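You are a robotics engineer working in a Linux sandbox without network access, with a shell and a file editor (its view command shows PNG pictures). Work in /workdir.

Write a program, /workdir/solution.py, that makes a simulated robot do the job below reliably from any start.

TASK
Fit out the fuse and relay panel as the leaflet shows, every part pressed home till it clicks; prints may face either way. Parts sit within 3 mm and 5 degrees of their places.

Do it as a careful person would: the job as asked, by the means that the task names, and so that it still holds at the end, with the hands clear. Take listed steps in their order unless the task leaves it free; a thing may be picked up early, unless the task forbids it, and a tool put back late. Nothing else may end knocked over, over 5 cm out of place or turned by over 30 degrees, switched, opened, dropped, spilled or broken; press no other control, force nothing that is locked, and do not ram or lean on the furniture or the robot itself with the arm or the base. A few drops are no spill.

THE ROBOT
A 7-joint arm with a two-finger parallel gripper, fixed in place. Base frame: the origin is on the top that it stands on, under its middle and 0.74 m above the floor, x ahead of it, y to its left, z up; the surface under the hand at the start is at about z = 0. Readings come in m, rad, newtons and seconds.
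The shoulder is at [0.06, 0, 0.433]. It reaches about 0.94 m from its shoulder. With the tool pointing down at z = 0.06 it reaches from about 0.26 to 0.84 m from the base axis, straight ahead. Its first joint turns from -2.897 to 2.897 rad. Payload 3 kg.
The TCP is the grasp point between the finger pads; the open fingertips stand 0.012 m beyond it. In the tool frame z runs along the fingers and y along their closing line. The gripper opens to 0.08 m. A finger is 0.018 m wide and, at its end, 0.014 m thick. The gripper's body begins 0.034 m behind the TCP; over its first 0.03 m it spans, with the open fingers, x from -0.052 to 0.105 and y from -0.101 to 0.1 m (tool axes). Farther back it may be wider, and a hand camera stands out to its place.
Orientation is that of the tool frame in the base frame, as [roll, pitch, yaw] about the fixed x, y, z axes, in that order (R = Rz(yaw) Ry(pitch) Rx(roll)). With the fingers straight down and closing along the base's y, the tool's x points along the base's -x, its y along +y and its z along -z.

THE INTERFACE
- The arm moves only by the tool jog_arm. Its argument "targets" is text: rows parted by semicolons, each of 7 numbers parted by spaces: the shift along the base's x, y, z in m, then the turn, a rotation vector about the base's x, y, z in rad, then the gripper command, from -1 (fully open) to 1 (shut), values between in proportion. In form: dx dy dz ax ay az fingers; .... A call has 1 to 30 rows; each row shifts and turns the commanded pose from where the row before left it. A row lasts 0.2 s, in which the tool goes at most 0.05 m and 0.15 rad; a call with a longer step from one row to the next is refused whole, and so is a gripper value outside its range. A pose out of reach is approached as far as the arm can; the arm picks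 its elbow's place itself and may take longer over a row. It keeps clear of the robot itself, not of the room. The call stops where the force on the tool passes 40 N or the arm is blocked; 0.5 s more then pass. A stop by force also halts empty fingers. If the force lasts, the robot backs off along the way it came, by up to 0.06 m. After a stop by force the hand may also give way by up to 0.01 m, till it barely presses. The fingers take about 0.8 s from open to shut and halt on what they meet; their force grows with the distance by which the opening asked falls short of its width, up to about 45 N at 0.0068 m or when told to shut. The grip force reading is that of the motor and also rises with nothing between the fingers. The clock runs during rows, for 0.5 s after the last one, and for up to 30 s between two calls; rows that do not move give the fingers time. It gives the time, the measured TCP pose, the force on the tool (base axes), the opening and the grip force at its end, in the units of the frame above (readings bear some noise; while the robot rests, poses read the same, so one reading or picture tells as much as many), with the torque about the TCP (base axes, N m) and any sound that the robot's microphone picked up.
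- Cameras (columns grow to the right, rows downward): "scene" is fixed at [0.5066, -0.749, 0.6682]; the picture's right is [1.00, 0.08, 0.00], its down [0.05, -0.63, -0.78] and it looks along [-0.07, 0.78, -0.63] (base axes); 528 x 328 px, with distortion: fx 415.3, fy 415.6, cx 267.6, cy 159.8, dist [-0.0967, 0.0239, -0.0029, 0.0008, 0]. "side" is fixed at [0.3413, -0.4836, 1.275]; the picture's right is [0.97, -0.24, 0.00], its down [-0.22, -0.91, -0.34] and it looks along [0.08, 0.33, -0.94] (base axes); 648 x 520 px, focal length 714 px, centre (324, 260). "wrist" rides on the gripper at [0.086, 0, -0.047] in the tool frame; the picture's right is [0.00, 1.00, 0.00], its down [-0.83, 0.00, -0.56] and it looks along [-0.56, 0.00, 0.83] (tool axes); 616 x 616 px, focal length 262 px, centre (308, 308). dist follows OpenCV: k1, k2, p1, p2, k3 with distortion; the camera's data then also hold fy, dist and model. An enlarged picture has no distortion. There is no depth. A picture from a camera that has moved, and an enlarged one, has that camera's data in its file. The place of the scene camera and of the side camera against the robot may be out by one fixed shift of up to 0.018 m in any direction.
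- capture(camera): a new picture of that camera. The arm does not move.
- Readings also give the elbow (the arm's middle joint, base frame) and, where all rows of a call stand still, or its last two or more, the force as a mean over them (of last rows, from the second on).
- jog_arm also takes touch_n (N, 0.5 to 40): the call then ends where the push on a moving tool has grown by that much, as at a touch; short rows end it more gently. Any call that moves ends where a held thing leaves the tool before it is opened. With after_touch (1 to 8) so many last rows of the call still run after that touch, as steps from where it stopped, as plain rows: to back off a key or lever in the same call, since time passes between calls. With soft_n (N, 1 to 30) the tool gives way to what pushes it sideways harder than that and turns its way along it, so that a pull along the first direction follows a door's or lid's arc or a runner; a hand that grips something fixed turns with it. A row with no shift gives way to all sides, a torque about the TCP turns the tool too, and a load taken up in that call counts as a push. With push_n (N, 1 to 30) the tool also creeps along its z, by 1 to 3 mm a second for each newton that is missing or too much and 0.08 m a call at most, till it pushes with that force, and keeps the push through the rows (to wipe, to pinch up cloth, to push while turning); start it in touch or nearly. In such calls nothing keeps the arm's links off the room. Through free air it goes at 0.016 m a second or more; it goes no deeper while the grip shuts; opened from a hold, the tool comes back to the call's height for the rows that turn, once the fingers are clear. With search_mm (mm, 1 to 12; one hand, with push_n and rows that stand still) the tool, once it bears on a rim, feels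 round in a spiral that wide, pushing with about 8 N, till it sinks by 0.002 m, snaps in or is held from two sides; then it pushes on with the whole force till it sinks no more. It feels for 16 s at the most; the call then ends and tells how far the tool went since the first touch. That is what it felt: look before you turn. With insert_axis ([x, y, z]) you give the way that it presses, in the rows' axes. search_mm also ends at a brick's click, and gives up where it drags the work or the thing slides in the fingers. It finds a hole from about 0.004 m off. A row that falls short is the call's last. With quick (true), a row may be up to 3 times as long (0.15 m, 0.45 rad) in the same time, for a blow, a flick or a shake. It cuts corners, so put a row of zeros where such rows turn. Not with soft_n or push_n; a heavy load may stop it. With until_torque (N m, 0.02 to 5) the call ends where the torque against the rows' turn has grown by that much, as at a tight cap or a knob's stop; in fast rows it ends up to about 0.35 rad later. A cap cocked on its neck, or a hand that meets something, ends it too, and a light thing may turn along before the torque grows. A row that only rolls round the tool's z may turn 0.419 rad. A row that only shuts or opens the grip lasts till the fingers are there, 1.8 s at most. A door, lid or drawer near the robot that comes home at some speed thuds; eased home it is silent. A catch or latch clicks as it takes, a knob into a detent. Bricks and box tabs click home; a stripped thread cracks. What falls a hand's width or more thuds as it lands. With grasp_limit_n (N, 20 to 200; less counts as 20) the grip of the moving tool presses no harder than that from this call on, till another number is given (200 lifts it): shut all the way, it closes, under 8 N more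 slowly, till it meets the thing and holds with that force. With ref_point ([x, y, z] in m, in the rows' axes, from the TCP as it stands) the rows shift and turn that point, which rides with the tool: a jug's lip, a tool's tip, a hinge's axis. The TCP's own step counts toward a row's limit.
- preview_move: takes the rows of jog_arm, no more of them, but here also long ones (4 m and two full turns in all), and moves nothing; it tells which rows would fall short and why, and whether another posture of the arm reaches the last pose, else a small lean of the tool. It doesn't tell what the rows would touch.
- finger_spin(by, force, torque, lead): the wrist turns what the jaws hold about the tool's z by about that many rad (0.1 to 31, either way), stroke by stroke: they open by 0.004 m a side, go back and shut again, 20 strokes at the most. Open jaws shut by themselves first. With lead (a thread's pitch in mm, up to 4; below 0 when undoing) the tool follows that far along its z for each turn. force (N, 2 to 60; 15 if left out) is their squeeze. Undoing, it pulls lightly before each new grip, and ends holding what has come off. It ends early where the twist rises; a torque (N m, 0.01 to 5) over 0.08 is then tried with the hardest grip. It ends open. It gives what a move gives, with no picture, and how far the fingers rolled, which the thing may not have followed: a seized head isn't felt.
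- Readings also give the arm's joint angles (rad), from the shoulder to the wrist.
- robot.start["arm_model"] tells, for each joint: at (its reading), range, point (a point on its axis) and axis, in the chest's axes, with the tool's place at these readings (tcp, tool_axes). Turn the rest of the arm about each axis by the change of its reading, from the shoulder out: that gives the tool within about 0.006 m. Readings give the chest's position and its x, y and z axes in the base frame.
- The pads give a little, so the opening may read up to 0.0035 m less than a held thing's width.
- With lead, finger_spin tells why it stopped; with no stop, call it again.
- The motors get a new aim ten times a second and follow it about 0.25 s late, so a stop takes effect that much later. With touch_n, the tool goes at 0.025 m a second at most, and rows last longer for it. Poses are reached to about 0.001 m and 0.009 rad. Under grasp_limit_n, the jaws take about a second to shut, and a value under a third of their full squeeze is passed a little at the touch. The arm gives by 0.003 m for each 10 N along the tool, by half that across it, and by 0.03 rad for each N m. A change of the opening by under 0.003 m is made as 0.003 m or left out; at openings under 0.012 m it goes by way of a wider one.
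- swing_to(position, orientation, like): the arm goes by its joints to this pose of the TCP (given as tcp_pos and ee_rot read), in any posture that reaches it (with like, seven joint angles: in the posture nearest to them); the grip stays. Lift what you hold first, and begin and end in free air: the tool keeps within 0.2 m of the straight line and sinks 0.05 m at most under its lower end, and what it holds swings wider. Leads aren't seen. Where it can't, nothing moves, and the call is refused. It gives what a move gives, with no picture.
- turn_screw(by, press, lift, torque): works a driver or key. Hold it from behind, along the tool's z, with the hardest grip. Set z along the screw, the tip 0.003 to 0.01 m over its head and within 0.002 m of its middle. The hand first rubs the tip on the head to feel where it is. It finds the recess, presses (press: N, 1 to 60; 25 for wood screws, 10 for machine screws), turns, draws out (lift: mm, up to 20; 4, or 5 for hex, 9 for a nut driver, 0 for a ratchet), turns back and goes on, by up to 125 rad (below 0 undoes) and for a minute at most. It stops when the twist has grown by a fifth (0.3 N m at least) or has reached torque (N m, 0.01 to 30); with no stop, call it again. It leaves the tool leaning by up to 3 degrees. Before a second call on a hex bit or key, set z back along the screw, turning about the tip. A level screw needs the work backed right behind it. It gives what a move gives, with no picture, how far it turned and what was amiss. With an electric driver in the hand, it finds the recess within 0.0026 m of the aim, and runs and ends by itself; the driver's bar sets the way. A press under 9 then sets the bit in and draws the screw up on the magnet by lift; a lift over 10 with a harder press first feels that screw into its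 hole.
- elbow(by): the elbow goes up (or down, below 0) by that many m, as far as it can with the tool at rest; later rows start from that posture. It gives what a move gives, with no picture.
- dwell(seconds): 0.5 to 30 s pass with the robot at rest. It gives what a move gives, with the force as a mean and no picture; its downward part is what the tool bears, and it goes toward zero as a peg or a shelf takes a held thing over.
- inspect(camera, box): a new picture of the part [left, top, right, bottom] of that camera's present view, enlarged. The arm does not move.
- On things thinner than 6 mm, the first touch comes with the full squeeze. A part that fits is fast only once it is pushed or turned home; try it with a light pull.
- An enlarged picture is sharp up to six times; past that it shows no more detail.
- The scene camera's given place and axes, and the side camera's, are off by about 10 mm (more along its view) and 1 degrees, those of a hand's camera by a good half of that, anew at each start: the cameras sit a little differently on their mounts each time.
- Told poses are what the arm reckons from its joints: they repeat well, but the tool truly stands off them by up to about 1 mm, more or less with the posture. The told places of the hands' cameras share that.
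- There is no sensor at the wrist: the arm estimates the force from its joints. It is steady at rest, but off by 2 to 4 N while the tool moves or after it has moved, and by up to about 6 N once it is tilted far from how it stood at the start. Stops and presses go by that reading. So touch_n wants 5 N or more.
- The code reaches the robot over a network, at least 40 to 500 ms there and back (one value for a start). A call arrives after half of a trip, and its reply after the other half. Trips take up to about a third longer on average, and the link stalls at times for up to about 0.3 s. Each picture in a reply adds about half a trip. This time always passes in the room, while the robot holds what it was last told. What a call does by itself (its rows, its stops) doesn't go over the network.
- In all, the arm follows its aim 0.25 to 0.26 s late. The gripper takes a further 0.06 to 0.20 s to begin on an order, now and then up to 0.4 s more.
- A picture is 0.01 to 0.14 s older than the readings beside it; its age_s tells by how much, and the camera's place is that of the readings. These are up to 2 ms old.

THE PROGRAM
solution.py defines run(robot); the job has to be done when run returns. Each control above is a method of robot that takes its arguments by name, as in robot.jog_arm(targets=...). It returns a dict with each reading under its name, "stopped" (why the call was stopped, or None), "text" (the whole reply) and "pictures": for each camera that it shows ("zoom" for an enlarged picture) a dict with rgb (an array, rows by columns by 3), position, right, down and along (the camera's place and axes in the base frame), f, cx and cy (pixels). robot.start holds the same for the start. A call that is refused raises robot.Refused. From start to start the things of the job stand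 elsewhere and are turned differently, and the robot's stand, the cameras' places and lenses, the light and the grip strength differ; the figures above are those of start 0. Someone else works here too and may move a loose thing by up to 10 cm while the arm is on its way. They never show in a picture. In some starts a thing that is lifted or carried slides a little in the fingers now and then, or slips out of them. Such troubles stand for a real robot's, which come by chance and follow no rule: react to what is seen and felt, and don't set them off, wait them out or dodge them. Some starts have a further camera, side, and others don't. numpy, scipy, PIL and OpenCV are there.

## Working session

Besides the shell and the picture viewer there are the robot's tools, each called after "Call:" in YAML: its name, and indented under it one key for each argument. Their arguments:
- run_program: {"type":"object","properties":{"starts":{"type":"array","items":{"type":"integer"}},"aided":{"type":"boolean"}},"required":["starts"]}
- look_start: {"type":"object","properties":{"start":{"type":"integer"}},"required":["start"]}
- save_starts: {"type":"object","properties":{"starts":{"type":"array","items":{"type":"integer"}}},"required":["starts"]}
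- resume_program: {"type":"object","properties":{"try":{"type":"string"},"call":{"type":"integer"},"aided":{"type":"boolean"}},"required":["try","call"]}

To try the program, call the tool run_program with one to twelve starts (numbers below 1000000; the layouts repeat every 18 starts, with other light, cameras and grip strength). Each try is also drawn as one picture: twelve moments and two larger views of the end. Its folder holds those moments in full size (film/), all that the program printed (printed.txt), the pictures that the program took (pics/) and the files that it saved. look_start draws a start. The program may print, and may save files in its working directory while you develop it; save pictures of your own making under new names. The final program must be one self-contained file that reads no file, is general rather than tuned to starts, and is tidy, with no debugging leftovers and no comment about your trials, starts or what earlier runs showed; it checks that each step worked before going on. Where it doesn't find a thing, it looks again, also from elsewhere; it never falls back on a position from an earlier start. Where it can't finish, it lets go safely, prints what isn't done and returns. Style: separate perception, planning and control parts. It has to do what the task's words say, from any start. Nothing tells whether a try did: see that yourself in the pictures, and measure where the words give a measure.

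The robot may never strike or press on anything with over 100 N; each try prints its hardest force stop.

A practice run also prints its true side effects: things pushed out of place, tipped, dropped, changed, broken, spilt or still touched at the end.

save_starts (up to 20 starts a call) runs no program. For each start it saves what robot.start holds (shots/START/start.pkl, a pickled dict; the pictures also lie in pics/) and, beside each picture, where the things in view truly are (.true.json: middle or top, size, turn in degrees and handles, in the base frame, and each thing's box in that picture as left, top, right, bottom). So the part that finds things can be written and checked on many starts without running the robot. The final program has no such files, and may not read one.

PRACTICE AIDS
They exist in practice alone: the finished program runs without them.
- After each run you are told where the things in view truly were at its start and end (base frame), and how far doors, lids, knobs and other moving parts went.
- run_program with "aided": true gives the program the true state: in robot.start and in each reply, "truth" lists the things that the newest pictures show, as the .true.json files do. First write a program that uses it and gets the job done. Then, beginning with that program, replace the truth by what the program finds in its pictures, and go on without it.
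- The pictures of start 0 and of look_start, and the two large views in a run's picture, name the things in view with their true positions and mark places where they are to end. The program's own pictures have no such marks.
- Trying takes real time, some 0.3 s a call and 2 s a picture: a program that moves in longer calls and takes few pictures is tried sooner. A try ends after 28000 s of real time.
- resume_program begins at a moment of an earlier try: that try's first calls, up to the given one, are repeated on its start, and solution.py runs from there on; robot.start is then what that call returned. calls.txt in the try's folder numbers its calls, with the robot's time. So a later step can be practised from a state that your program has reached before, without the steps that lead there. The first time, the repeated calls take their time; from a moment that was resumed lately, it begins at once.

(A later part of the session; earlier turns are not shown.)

```bash
cd /workdir; cat dev/src/36_survey.py dev/src/40_bench.py dev/src/50_arm.py
```

```text
# ======================================================================================
# Perception: the survey of the bench
# ======================================================================================

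ZONE = (0.45, 0.32)
LEVEL = (0.05, 0.05, 0.001, 0.002, 0.002, 0.2)


def table_hue(views, panel):
    seen = [tones.reshape(-1, 3) for _, tones in level_tones(views, Grid(panel @ pose(-Y * 0.08), 0.4, 0.2, 0.005))]
    return np.nanmedian(np.concatenate(seen), axis=0)[1:]


def find_leaflet(views, panel, table):
    """The leaflet stands behind the panel: a wide stretch without the table's hue."""
    grid = Grid(panel @ pose((0, 0.22, 0)), 0.5, 0.14, 0.004)
    paper = level_evidence(views, grid, Strangeness(table))[..., 2]

    def pattern(x, y):
        return [region((np.abs(x) < 0.2) & (y > 0) & (y < 0.03))
                - region((np.abs(x) < 0.2) & (y < 0) & (y > -0.03))
                - 0.5 * region((np.abs(np.abs(x) - 0.24) < 0.02) & (np.abs(y - 0.01) < 0.01))]

    frame, score = best_match(grid, [paper], pattern, 0.27, np.arange(-30, 31, 2) * DEG)
    if score < 0.3:
        return None
    return fit_pose(PAGE, Strangeness(table), frame, views, Boxes(), (0.025, 0.012, 0.005), LEVEL)[1]


def find_boards(views, panel, table):
    """The poses of the two boards that the parts came on."""
    grey = Likeness(GREY, table)
    fits = []
    for _, rough in face_matches(BOARDS[0].size, grey, views, panel, ZONE, 0.008, 0.004, 6):
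        rough[2, 3] = panel[2, 3]
        if norm(rough[:2, 3] - panel[:2, 3]) > 0.12:
            for (n, board), yaw in itertools.product(enumerate(BOARDS), (0, np.pi)):
                fits.append((*fit_pose(board, grey, rough @ turn(Z * yaw), views, Boxes(), (0.01, 0.004), LEVEL), n))
    boards = {}
    for score, frame, n in sorted(fits, key=lambda fit: -fit[0]):
        if score > 0.1 and n not in boards and all(norm(frame[:2, 3] - at[:2, 3]) > 0.12 for at in boards.values()):
            boards[n] = frame
    return boards


def find_tall_things(views, panel, table, depth):
    """Boxes round whatever else stands on the bench: columns that no view sees the table through."""
    grid = Grid(panel @ pose((0, (depth - 0.36) / 2, 0)), 0.66, (depth + 0.36) / 2, 0.01)
    heights, standing = np.zeros(grid.points.shape[:2]), True
    for z in np.arange(0.02, 0.3, 0.02):
        seen = np.array([Strangeness(table)(view.tones(view.project(grid.points + Z * z), 3)) for view in views])
        standing &= ~np.any(seen < 0.1, axis=0) & (np.sum(seen >= 0.1, axis=0) >= (2 if z < 0.07 else 0))
        heights[standing] = z
    things = Boxes()
    labels, _ = ndimage.label(ndimage.binary_opening(heights > 0.05, np.ones((3, 3))))
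    for rows, columns in ndimage.find_objects(labels):
        low = (np.array([columns.start, rows.start]) - grid.middle - 1.5) * grid.step
        high = (np.array([columns.stop, rows.stop]) - grid.middle + 0.5) * grid.step
        span = np.array([low[0], high[0], low[1], high[1], 0, heights[rows, columns].max() + 0.02])
        things += Boxes.spanning(span / MM).at(grid.frame)
    return things


def candidates(kind, table, views, zone, halves, floors):
    """Poses at which a part may lie in the survey's pictures, best first, with their scores."""
    shape, likeness = kind.shape, Likeness(kind.hue, table)
    step = np.clip(shape.size.max() / 15, 1.0 * MM, 2.2 * MM)
    zones = [(zone, halves)]
    if likeness.vivid or shape is FUSE:
        grid = Grid(pose(Z * (floors[0] + shape.size.min() - zone[2, 3])) @ zone, *halves, 0.003)
        hue = np.nan_to_num([view.sample(likeness(view.tone(1)), grid.points) for view in views]).max(axis=0)
        size = shape.size.max() / grid.step
        blobs = blur(hue, 0.25 * size) - blur(hue, 0.7 * size)
        peaks = np.argwhere((blobs == ndimage.maximum_filter(blobs, int(size))) & (blobs > 0.05))
        peaks = peaks[np.argsort(-blobs[tuple(peaks.T)])][:4 if likeness.vivid else 10]
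        zones = [(pose(grid.place(peak[::-1])), [0.008 + 0.2 * shape.size.max()] * 2) for peak in peaks]
    rough = [pair for part in zones for pair in
             rough_poses(shape, likeness, views, *part, floors, step, 2 if len(zones) > 1 else 6)]
    fits = []
    for score, frame in sorted(rough, key=lambda pair: -pair[0])[:6 if likeness.vivid else 12]:
        for spin in (0 * Z, frame[2, :3] * np.pi):
            try:
                fit = fit_pose(shape, likeness, moved(shape, frame, [0, 0, 0, *spin]), views, Boxes(), (6 * MM, 3 * MM))
                fits.append((fit[0], fit[1], score))
            except Trouble:
                continue
    return sorted(fits, key=lambda fit: -fit[0]*fit[2])
# ======================================================================================
# What is known of the bench
# ======================================================================================

class Bench:
    """Where things stand, in the base frame."""

    def __init__(self, panel):
        self.panel = panel
        self.table = None
        self.leaflet = None
        self.tall = Boxes()
        self.boards = {}
        self.parts = {}
        self.fitted = []

    def place(self, x, y, z=0.0):
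        return apply(self.panel, np.array([[x, y, z]]))[0]

    def home(self, kind):
        return self.panel @ kind.home

    def depth(self):
        """How far behind the panel the bench may be used: as far as the leaflet's prop."""
        return 0.3 if self.leaflet is None else apply(inv(self.panel), self.leaflet[None, :3, 3])[0, 1] + 0.19

    def screens(self):
        """The things that stand high enough to hide parts."""
        return STAND + self.tall + (Boxes() if self.leaflet is None else LEAFLET.at(self.leaflet))

    def fixtures(self):
        return sum((BOARDS[n].solid.at(frame) for n, frame in self.boards.items()), PANEL.at(self.panel))

    def loose(self, *without):
        return sum((kind.shape.solid.at(frame) for kind, frame in self.parts.items() if kind not in without), Boxes())

    def room(self):
        """The top, and what the arm keeps out of: the back of the bench and the space over it."""
        back = self.depth() / MM
        return Boxes.spanning((-2000, 2000, -2000, 2000, -100, 0), (-2000, 2000, back, 1000, 0, 1500),
                              (-2000, 2000, back - 150, 1000, 560, 1500)).at(self.panel)

    def obstacles(self, *without):
        return self.room() + self.screens() + self.fixtures() + self.loose(*without)
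# ======================================================================================
# Planning: the arm
# ======================================================================================

PALM = (Boxes.spanning((-21, 21, -102, 102, -60, -34), (-33, 33, -104, 104, -108, -42),
                       (-52, -20, -40, 40, -100, -45))
        + Boxes.spanning((-15, 15, -18, 18, -14, 14)).at(pose((0.091, 0, -0.0635)) @ turn(-Y * 34 * DEG))
        + Boxes.spanning((20, 85, -10, 10, -105, -62)))
STAND = Boxes.spanning((-200, 149, -135, 218, 66, 104), (-130, 110, -90, 150, 0, 66),
                       (-90, 140, -100, 100, 100, 240), (-20, 135, -75, 75, 240, 400))


def fingers(opening, shut_to=None):
    """The fingers at an opening, or all that they sweep as they close to shut_to."""
    outer, inner = opening / 2 / MM, (opening if shut_to is None else shut_to) / 2 / MM
    steps = ((9, 14.3, -6, 12), (9, 18.5, -13, -6), (10, 23, -20, -13), (11, 31, -34, -20))
    return Boxes.spanning(*[(-half, half, side * inner, side * (outer + thick), z0, z1)
                            for side in (-1, 1) for half, thick, z0, z1 in steps])


class Arm:
    """Kinematics of the arm, from the model that the robot gives of itself."""

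    def __init__(self, start):
        model = start['arm_model']
        chest = pose(start['chest position'], np.transpose(start['chest axes']))
        self.rest = np.array(model['at'])
        self.low, self.high = np.array(model['range']).T
        self.points = apply(chest, np.array(model['point']))
        self.axes = unit(np.array(model['axis']) @ chest[:3, :3].T)
        self.tool = chest @ pose(model['tcp'], Rotation.from_matrix(np.transpose(model['tool_axes'])).as_matrix())
        self.cross = np.cross(np.eye(3), self.axes[:, None])
        self.shoulder = self.points[1]
        elbow, wrist, flange = self.points[[3, 5, 6]]
        bend, fore, side, along = self.axes[3:]
        head = flange - along * ((flange - wrist) @ along)
        balls = [(2, elbow - bend * 0.05, 0.066), (3, elbow + bend * 0.05, 0.066),
                 (4, wrist - fore * 0.30, 0.06), (4, wrist - fore * 0.23, 0.06),
                 (4, wrist - fore * 0.17 + side * 0.045, 0.05), (4, wrist - fore * 0.12 + side * 0.08, 0.04),
                 (4, wrist - fore * 0.06 + side * 0.085, 0.045), (4, wrist + side * 0.07, 0.062),
                 (5, wrist, 0.06), (5, head - along * 0.035, 0.06), (5, head + along * 0.02, 0.058),
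                 (6, head + along * 0.075, 0.058)]
        self.ball_links, self.ball_centres, self.ball_radii = map(np.array, zip(*balls))

    def links(self, joints):
        """How each link has moved since the rest posture, for a stack of postures."""
        angle = (joints - self.rest)[..., None, None]
        spin = np.eye(3) + np.sin(angle) * self.cross + (1 - np.cos(angle)) * (self.cross @ self.cross)
        moves = pose(self.points - np.einsum('njab,jb->nja', spin, self.points), spin)
        for j in range(1, 7):
            moves[:, j] = moves[:, j - 1] @ moves[:, j]
        return moves

    def tools(self, joints):
        return self.links(np.atleast_2d(joints))[:, 6] @ self.tool

    def jacobians(self, joints):
        """The tool's poses, and how they change with the joints (turns weighted by a lever)."""
        moves = self.links(joints)
        tools = moves[:, 6] @ self.tool
        axes = np.einsum('njab,jb->nja', moves[..., :3, :3], self.axes)
        points = np.einsum('njab,jb->nja', moves[..., :3, :3], self.points) + moves[..., :3, 3]
        rows = np.concatenate([np.cross(axes, tools[:, None, :3, 3] - points), 0.25 * axes], axis=2)
        return tools, np.swapaxes(rows, 1, 2)

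    def solve(self, goals, seeds, steps=12, swivel=None):
        """Postures near the seeds that put the tool at the goals, and which of them do."""
        joints = np.array(seeds, float)
        for step in range(steps + 1):
            tools, jacobian = self.jacobians(joints)
            shift, spin = difference(goals, tools)
            error = np.concatenate([shift, 0.25 * spin], axis=1)
            if step == steps:
                break
            damping = 2e-5 + 0.1 * np.sum(error ** 2, axis=1)[:, None, None]
            wish = np.zeros_like(joints)
            if swivel is not None and step < steps - 6:
                wish[:, 2] = 0.3 * (swivel - joints[:, 2])
                wish += np.maximum(self.low + 0.35 - joints, 0) - np.maximum(joints - self.high + 0.35, 0)
                error -= np.einsum('nij,nj->ni', jacobian, wish)
            square = jacobian @ np.swapaxes(jacobian, 1, 2) + damping * np.eye(6)
            change = wish + np.einsum('nij,ni->nj', jacobian, np.linalg.solve(square, error[..., None])[..., 0])
            change *= 0.5 / np.maximum(np.abs(change).max(axis=1, keepdims=True), 0.5)
            joints = np.clip(joints + change, self.low + 0.04, self.high - 0.04)
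        return joints, norm(error, axis=1) < 0.0005

    def postures(self, goals):
        """Several elbow-up postures for each goal: the goal's index and the joints."""
        starts = ((0, 0, 0.5), (0.5, -1.3, 0.8), (-0.5, 1.3, 0.8), (0.3, 2.2, 0.7), (-0.3, -2.2, 0.7))
        index = np.repeat(np.arange(len(goals)), len(starts))
        wrists = goals[index, :3, 3] - 0.2 * goals[index, :3, 2] - self.shoulder
        reach = np.clip(norm(wrists[:, :2], axis=1), 0.3, 0.75)
        seeds = np.zeros((len(index), 7))
        seeds[:, [2, 4, 5]] = np.tile(starts, (len(goals), 1))
        seeds[:, 1], seeds[:, 3] = 2.4 * reach - 0.7, 3.7 - 3.2 * reach
        seeds[:, 0] = heading(wrists) - seeds[:, 2] * np.cos(seeds[:, 1])
        left = np.swapaxes(self.tools(seeds)[:, :3, :3], 1, 2) @ goals[index, :3, :3]
        middle = (self.low[6] + self.high[6]) / 2
        roll = np.arctan2(left[:, 1, 0] - left[:, 0, 1], left[:, 0, 0] + left[:, 1, 1])
        seeds[:, 6] = middle + wrapped(roll - middle)
        joints, reached = self.solve(goals[index], seeds, steps=26, swivel=seeds[:, 2].copy())
        return index[reached], joints[reached]

    def strain(self, joints):
        """How ill a posture is suited to fine moves."""
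        slack = np.minimum(joints - self.low, self.high - joints)
        weakest = np.linalg.svd(self.jacobians(joints)[1], compute_uv=False)[:, -1]
        return (np.sum(np.maximum(0.35 - slack, 0) ** 2, axis=1) * 30 + 0.4 * joints[:, 2] ** 2
                + 0.08 * joints[:, 4] ** 2 + np.maximum(0.07 - weakest, 0) * 30)

    def clearance(self, joints, obstacles):
        """The least gap between the obstacles and the links."""
        moves = self.links(joints)[:, self.ball_links]
        centres = np.einsum('nkab,kb->nka', moves[..., :3, :3], self.ball_centres) + moves[..., :3, 3]
        return (obstacles.distances(centres).min(axis=2) - self.ball_radii).min(axis=1)

    def route(self, start, goal, hand, obstacles):
        """Postures, a short way apart, that lead clear of the obstacles to the goal; or None."""
        def gaps(joints):
            return np.minimum(self.clearance(joints, obstacles), obstacles.clearance(hand, self.tools(joints)))

        def leg(a, b, spacing):
            return np.linspace(a, b, int(np.abs(b - a).max() / spacing) + 2)[1:]

        def clear(a, b):
            joints = leg(a, b, 0.04)
            tools = self.tools(joints)[:, :3, 3]
            wanted = [gap - 0.003 + 0.15 * norm(tools - end, axis=1) for gap, end in zip(end_gaps, ends)]
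            return np.all(gaps(joints) >= np.minimum(np.minimum(*wanted), 0.025))

        end_gaps, ends = gaps(np.array([start, goal])), self.tools([start, goal])[:, :3, 3]
        if clear(start, goal):
            return list(leg(start, goal, 1.0))
        chance = np.random.default_rng(0)
        for spread in (0.15, 0.3, 0.6, 1.0):
            share = chance.uniform(0.1, 0.9, (150, 1))
            vias = start + share * (goal - start) + chance.normal(0, spread, (150, 7))
            vias = np.clip(vias, self.low + 0.1, self.high - 0.1)
            vias = vias[gaps(vias) >= 0.025]
            for via in vias[np.argsort(norm(vias - start, axis=1) + norm(vias - goal, axis=1))][:30]:
                if clear(start, via) and clear(via, goal):
                    return list(leg(start, via, 1.0)) + list(leg(via, goal, 1.0))
        return None
```

```bash
cd /workdir; cat dev/src/55_views.py dev/src/70_driver.py dev/src/75_looking.py; cat dev/data.py
```

```text
# ======================================================================================
# Planning: postures and places to look from
# ======================================================================================

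def best_posture(arm, goals, costs, hand, obstacles, joints_now, inertia=0.2, margin=0.02):
    """The cheapest goal that the arm reaches with room to spare: the goal and the joints."""
    free = np.flatnonzero(obstacles.clearance(hand, goals) >= margin)
    free = free[np.argsort(costs[free])]
    for batch in np.array_split(free, len(free) // 80 + 1):
        if not len(batch):
            continue
        index, joints = arm.postures(goals[batch])
        if len(index):
            total = (costs[batch[index]] + 0.5 * arm.strain(joints) + inertia * norm(joints - joints_now, axis=1)
                     + np.where(arm.clearance(joints, obstacles) >= margin, 0, np.inf))
            if np.isfinite(total.min()):
                return goals[batch[index[total.argmin()]]], joints[total.argmin()]
    return None


def lookouts(place, toward, distance, mount, blockers, roll=None):
    """Tool poses from which the camera sees a place, clear of the fingers, and their costs.

    The wish is a camera at that distance in the direction toward, seen from the place.
    """
    goals, costs = [], []
    around = np.arange(8) * np.pi / 4
    leans = [(0, 0)] + [(lean * DEG, side) for lean in (12, 25, 40) for side in around]
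    rolls = np.arange(12) * np.pi / 6
    aside = unit(np.cross(toward, X if abs(toward[0]) < 0.9 else Y))
    for lean, side in leans:
        ray = -Rotation.from_rotvec(lean * Rotation.from_rotvec(toward * side).apply(aside)).apply(toward)
        screened = blockers.grown(0.008).block((place - ray * 0.04)[None], -ray[None])[0]
        ups = np.stack([np.cos(rolls), np.sin(rolls), 0 * rolls], axis=1)
        rights = unit(np.cross(ups, ray))
        axes = np.stack([rights, np.cross(ray, rights), np.broadcast_to(ray, rights.shape)], axis=2)
        for stretch in (1, 1.35):
            cameras = pose(place - ray * distance * stretch, axes) @ turn(-X * 17 * DEG)
            goals.append(cameras @ inv(mount))
            unwished = 0 * rolls if roll is None else 0.8 * np.abs(wrapped(rolls - roll))
            costs.append(3 * lean + 2 * (stretch - 1) + 4 * screened + unwished + 0.5 * (1 + goals[-1][:, 2, 2]))
    return np.concatenate(goals), np.concatenate(costs)
# ======================================================================================
# Control: the robot's calls
# ======================================================================================

class Trouble(Exception):
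    """A step did not work out."""


class Driver:
    """Moves the robot and keeps its latest readings."""

    def __init__(self, robot):
        self.robot = robot
        self.mount = Mount()
        self.command = -1.0
        self.clicks = 0
        self.note(robot.start)
        self.aim = self.tool
        self.mount.note(self.tool, View(robot.start['pictures']['wrist']).told)

    def note(self, reply):
        self.reply = reply
        self.tool = pose(reply['tcp_pos'], Rotation.from_euler('xyz', reply['ee_rot']).as_matrix())
        self.joints = np.array(reply['joint angles'])
        self.force = np.array(reply['ft_force'])
        self.opening = reply['grip_width']
        heard = [line for line in reply['text'].splitlines() if line.startswith('heard')]
        self.clicks += any('snap' in line or 'click' in line for line in heard)

    def swing(self, goal, joints):
        angles = Rotation.from_matrix(goal[:3, :3]).as_euler('xyz')
        try:
            self.note(self.robot.swing_to(position=goal[:3, 3].tolist(), orientation=angles.tolist(),
                                          like=joints.tolist()))
        except self.robot.Refused as refusal:
            raise Trouble(f'the arm refused a swing: {refusal}')
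        if not self.settle(goal):
            raise Trouble('a swing was stopped')

    def glide(self, goal, step=0.025, **options):
        """Go straight to the goal, at most a step a row; tells whether the tool got there."""
        shift, spin = difference(goal, self.aim)
        rows = int(np.ceil(max(norm(shift) / step, norm(spin) / 0.1, 1)))
        row = ' '.join(f'{value:.6f}' for value in (*shift / rows, *spin / rows, self.command))
        for done in range(0, rows, 30):
            self.note(self.robot.jog_arm(targets=';'.join([row] * min(30, rows - done)), **options))
            if self.reply['stopped']:
                break
        return self.settle(goal)

    def settle(self, goal):
        arrived = not self.reply['stopped'] and 'out of reach' not in self.reply['text']
        self.aim = goal if arrived else self.tool
        return arrived

    def grip(self, opening, limit=200):
        self.command = float(np.clip(1 - opening / 0.04, -1, 1))
        self.glide(self.aim, grasp_limit_n=limit)

    def look(self):
        return self.wrist_view(self.robot.capture(camera='wrist')['pictures']['wrist'])

    def zoom(self, place, radius):
        """An enlarged picture of a ball round a place."""
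        whole = View(self.robot.start['pictures']['wrist'], self.mount)
        whole.told = self.tool @ self.mount.told()
        size = len(whole.rgb)
        local = apply(inv(whole.frame), place[None])[0]
        half = np.clip(whole.focal[0] * radius * norm(local) / local[2] ** 2, size / 12, size / 2)
        column, row = np.clip(whole.project(place), half, size - half)
        box = [int(column - half), int(row - half), int(column - half) + int(2 * half), int(row - half) + int(2 * half)]
        return self.wrist_view(self.robot.inspect(camera='wrist', box=box)['pictures']['zoom'])

    def wrist_view(self, picture):
        view = View(picture, self.mount)
        self.mount.note(self.tool, view.told)
        view.tool, view.opening = view.told @ inv(self.mount.told()), self.opening
        return view
# ======================================================================================
# Control: getting about and looking
# ======================================================================================

UNEXPLORED = Boxes.spanning((200, 1300, -1300, 1300, 0, 285), (0, 200, 280, 1300, 0, 285), (0, 200, -1300, -220, 0, 285))


class Scout:
    """Takes the hand round the bench and keeps the knowledge of it up to date."""

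    def __init__(self, driver, arm):
        self.driver, self.arm = driver, arm
        self.bench = Bench(spot_panel([View(picture) for picture in driver.reply['pictures'].values()]))
        self.load = Boxes()

    def hand(self):
        return PALM + fingers(self.driver.opening) + self.load

    def travel(self, goal, joints, obstacles):
        way = self.arm.route(self.driver.joints, joints, self.hand(), obstacles)
        if way is None:
            raise Trouble('there is no clear way')
        for step in way[:-1]:
            self.driver.swing(self.arm.tools(step)[0], step)
        self.driver.swing(goal, joints)

    def visit(self, place, toward, distance, obstacles, roll=None, inertia=0.2):
        """Brings the camera to look at a place; tells whether it got there."""
        goals, costs = lookouts(place, unit(toward), distance, self.driver.mount.true(), self.bench.screens(), roll)
        for _ in range(3):
            choice = best_posture(self.arm, goals, costs, self.hand(), obstacles, self.driver.joints, inertia)
            if choice is None:
                break
            try:
                self.travel(*choice, obstacles)
                return True
            except Trouble:
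                costs = costs + 3 * (norm(goals[:, :3] - choice[0][:3], axis=(1, 2)) < 1)
        return False

    def survey(self):
        driver, bench = self.driver, self.bench
        driver.glide(pose(Z * max(0.36 - driver.tool[2, 3], 0)) @ driver.aim)
        self.orient_panel()
        wide, tiles = self.sweep(bench.room() + STAND + UNEXPLORED)
        self.place_large_things(wide, 0.02)
        self.calibrate()
        self.place_large_things(wide, 0.003)
        self.wide, self.tiles = wide, tiles

    def orient_panel(self):
        """Tells the panel's front from its back by its labels, looking again until they show."""
        driver, bench = self.driver, self.bench
        for roll in (None, 0, np.pi / 2, -np.pi / 2):
            if self.visit(bench.place(0, 0), Z, 0.43, STAND + UNEXPLORED, roll):
                yaws = np.concatenate([np.arange(-8, 9, 2), np.arange(172, 189, 2)]) * DEG
                panel, score = align_labels(driver.zoom(bench.place(0, 0), 0.17), bench.panel, 0.05, yaws)
                if score > 0.42:
                    bench.panel = panel
                    return
                bench.panel = spot_panel([driver.look()])
        raise Trouble('the panel was not found')

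    def sweep(self, obstacles):
        """Wide pictures from over the whole bench, and enlarged ones that tile it."""
        wide, tiles = [], []
        for x, y in ((0, 0.06), (-0.26, 0.06), (-0.26, -0.16), (0, -0.16), (0.26, -0.16), (0.26, 0.06)):
            if self.visit(self.bench.place(x, y), Z, 0.42, obstacles):
                wide.append(self.driver.look())
                for dx, dy in itertools.product((-0.1, 0.1), repeat=2):
                    tiles.append(self.driver.zoom(self.bench.place(x + dx, y + dy), 0.125))
        if len(wide) < 3:
            raise Trouble('the bench could not be looked over')
        return wide, tiles

    def mask(self, views, boxes, margin=0.003):
        for view in views:
            view.hide((fingers(view.opening) + PALM[:2]).grown(margin).at(view.tool) + boxes)

    def place_large_things(self, wide, margin):
        bench = self.bench
        self.mask(wide, STAND.grown(margin), margin)
        bench.table = table_hue(wide, bench.panel)
        bench.leaflet = find_leaflet(wide, bench.panel, bench.table)
        bench.tall = Boxes()
        self.mask(wide, bench.screens().grown(margin), margin)
        bench.boards = find_boards(wide, bench.panel, bench.table)
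        self.mask(wide, (bench.screens() + bench.fixtures()).grown(margin), margin)
        bench.tall = find_tall_things(wide, bench.panel, bench.table, bench.depth())

    def calibrate(self):
        """Looks at the panel's labels from all sides to learn how the camera sits on the hand."""
        bench = self.bench
        middle_of_deck = bench.place(0, -0.015, DECK)
        low_things = Boxes.spanning((-550, 550, -350, 350, 0, 50)).at(bench.panel)
        obstacles = bench.room() + STAND + bench.screens().grown(0.02)[len(STAND):] + low_things
        inward = heading(self.arm.shoulder - middle_of_deck)
        views = []
        for twist in (0, 0.7, -0.7):
            for x, y, distance, roll in ((0, 0, 0.19, 0), (0.6, -0.2, 0.2, 1.6), (0, -0.65, 0.3, 1.0),
                                         (0, -0.1, 0.33, -0.5), (-0.6, -0.2, 0.2, -1.6), (0, -0.6, 0.18, -2.5)):
                if self.visit(middle_of_deck, bench.panel[:3, :3] @ [x, y, 1], distance, obstacles, inward + roll + twist):
                    views.append(self.driver.zoom(middle_of_deck, 0.11))
            panel, misfit = calibrate(views, bench.panel, self.driver.mount)
            self.cal = views, misfit
            if misfit < 0.2 * MM:
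                bench.panel = panel
                return
        raise Trouble('the camera could not be calibrated')
import sys; sys.path.insert(0,'/workdir/dev')
from sol import *
import pickle,glob,time,os
np.set_printoptions(suppress=True,linewidth=200,precision=3)
def load(path):
    d=pickle.load(open(path,'rb')); m=Mount(); d['mount']=m; V={}
    for tag,p,tool,aim,q in d['views']:
        p['rgb']=cv2.imdecode(p['rgb'],1); v=View(p,m); m.note(tool,v.told); v.aim=aim; v.q=q; v.reading=tool; V[tag]=v
    for v in V.values(): v.tool=v.told@inv(m.told())
    d['V']=V; return d
def sheet(ims,cols,size,labels=None,path='/tmp/m.png'):
    out=[]
    for k,im in enumerate(ims):
        im=np.clip(np.nan_to_num(im),0,255).astype(np.uint8)
        if im.ndim==2: im=np.dstack([im]*3)
        s=size/im.shape[1]; im=cv2.resize(im,None,fx=s,fy=s,interpolation=cv2.INTER_AREA if s<1 else cv2.INTER_CUBIC)
        if labels: cv2.putText(im,str(labels[k]),(2,12),0,0.45,(255,0,0),1)
        out.append(im)
    H=max(i.shape[0] for i in out); W=max(i.shape[1] for i in out); rows=(len(out)+cols-1)//cols
    S=np.zeros((rows*H,cols*W,3),np.uint8)
    for k,im in enumerate(out): S[k//cols*H:k//cols*H+im.shape[0],k%cols*W:k%cols*W+im.shape[1]]=im
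    cv2.imwrite(path,S[...,::-1])
def path_of(i): return sorted(glob.glob(f'/workdir/runs/01[234]_start{i}/data.pkl'))[-1]
def truth_of(i,d):
    th={t['name']:t for t in d['start']['truth']}
    for n,t in d['truth'].items(): th.setdefault(n,t)
    return th
def get(i):
    d=load(path_of(i)); P,E=pickle.load(open('/workdir/dev/cal.pkl','rb'))[i]; d['mount'].error=E; d['panel']=P; d['th']=truth_of(i,d); return d
TRUE=['five amp fuse','ten amp fuse','twenty amp fuse','fifteen amp fuse','seven and a half amp fuse','thirty amp fuse','fuse cover','starter relay','lamp relay','flasher unit','ignition unit','diode block','test port bung']
def table_of(d):
    g=Grid(d['panel'],0.35,0.15,0.004); V=d['V']
    return np.nanmedian(np.concatenate([V[k].sample(V[k].tone(),g.points).reshape(-1,3) for k in V if k.startswith('mid')]),0)[1:]
def overlay(v,shape,F,half=None,size=300,colour=(0,255,0)):
    c=apply(F,shape.middle[None])[0]; px=v.project(c); r=(half or norm(shape.size)/2+0.009)/v.pixel_size(c); s=size/(2*r)
    M=np.array([[s,0,size/2-s*px[0]],[0,s,size/2-s*px[1]]]); im=cv2.warpAffine(v.rgb,M,(size,size),flags=cv2.INTER_CUBIC)
    p,a,x,rim,pin=shape.edges(apply(inv(F),v.eye[None])[0]); q=v.project(apply(F,p))*s+M[:,2]
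    for (u,w),r_,p_ in zip(q,rim,pin): cv2.circle(im,(int(u*16),int(w*16)),14,(255,0,255) if p_ else colour if r_ else (0,255,255),-1,cv2.LINE_AA,4)
    return im
def centre_of(shape,F):
    c=shape.solid.corners().reshape(-1,3); return apply(F,((c.min(0)+c.max(0))/2)[None])[0]
```

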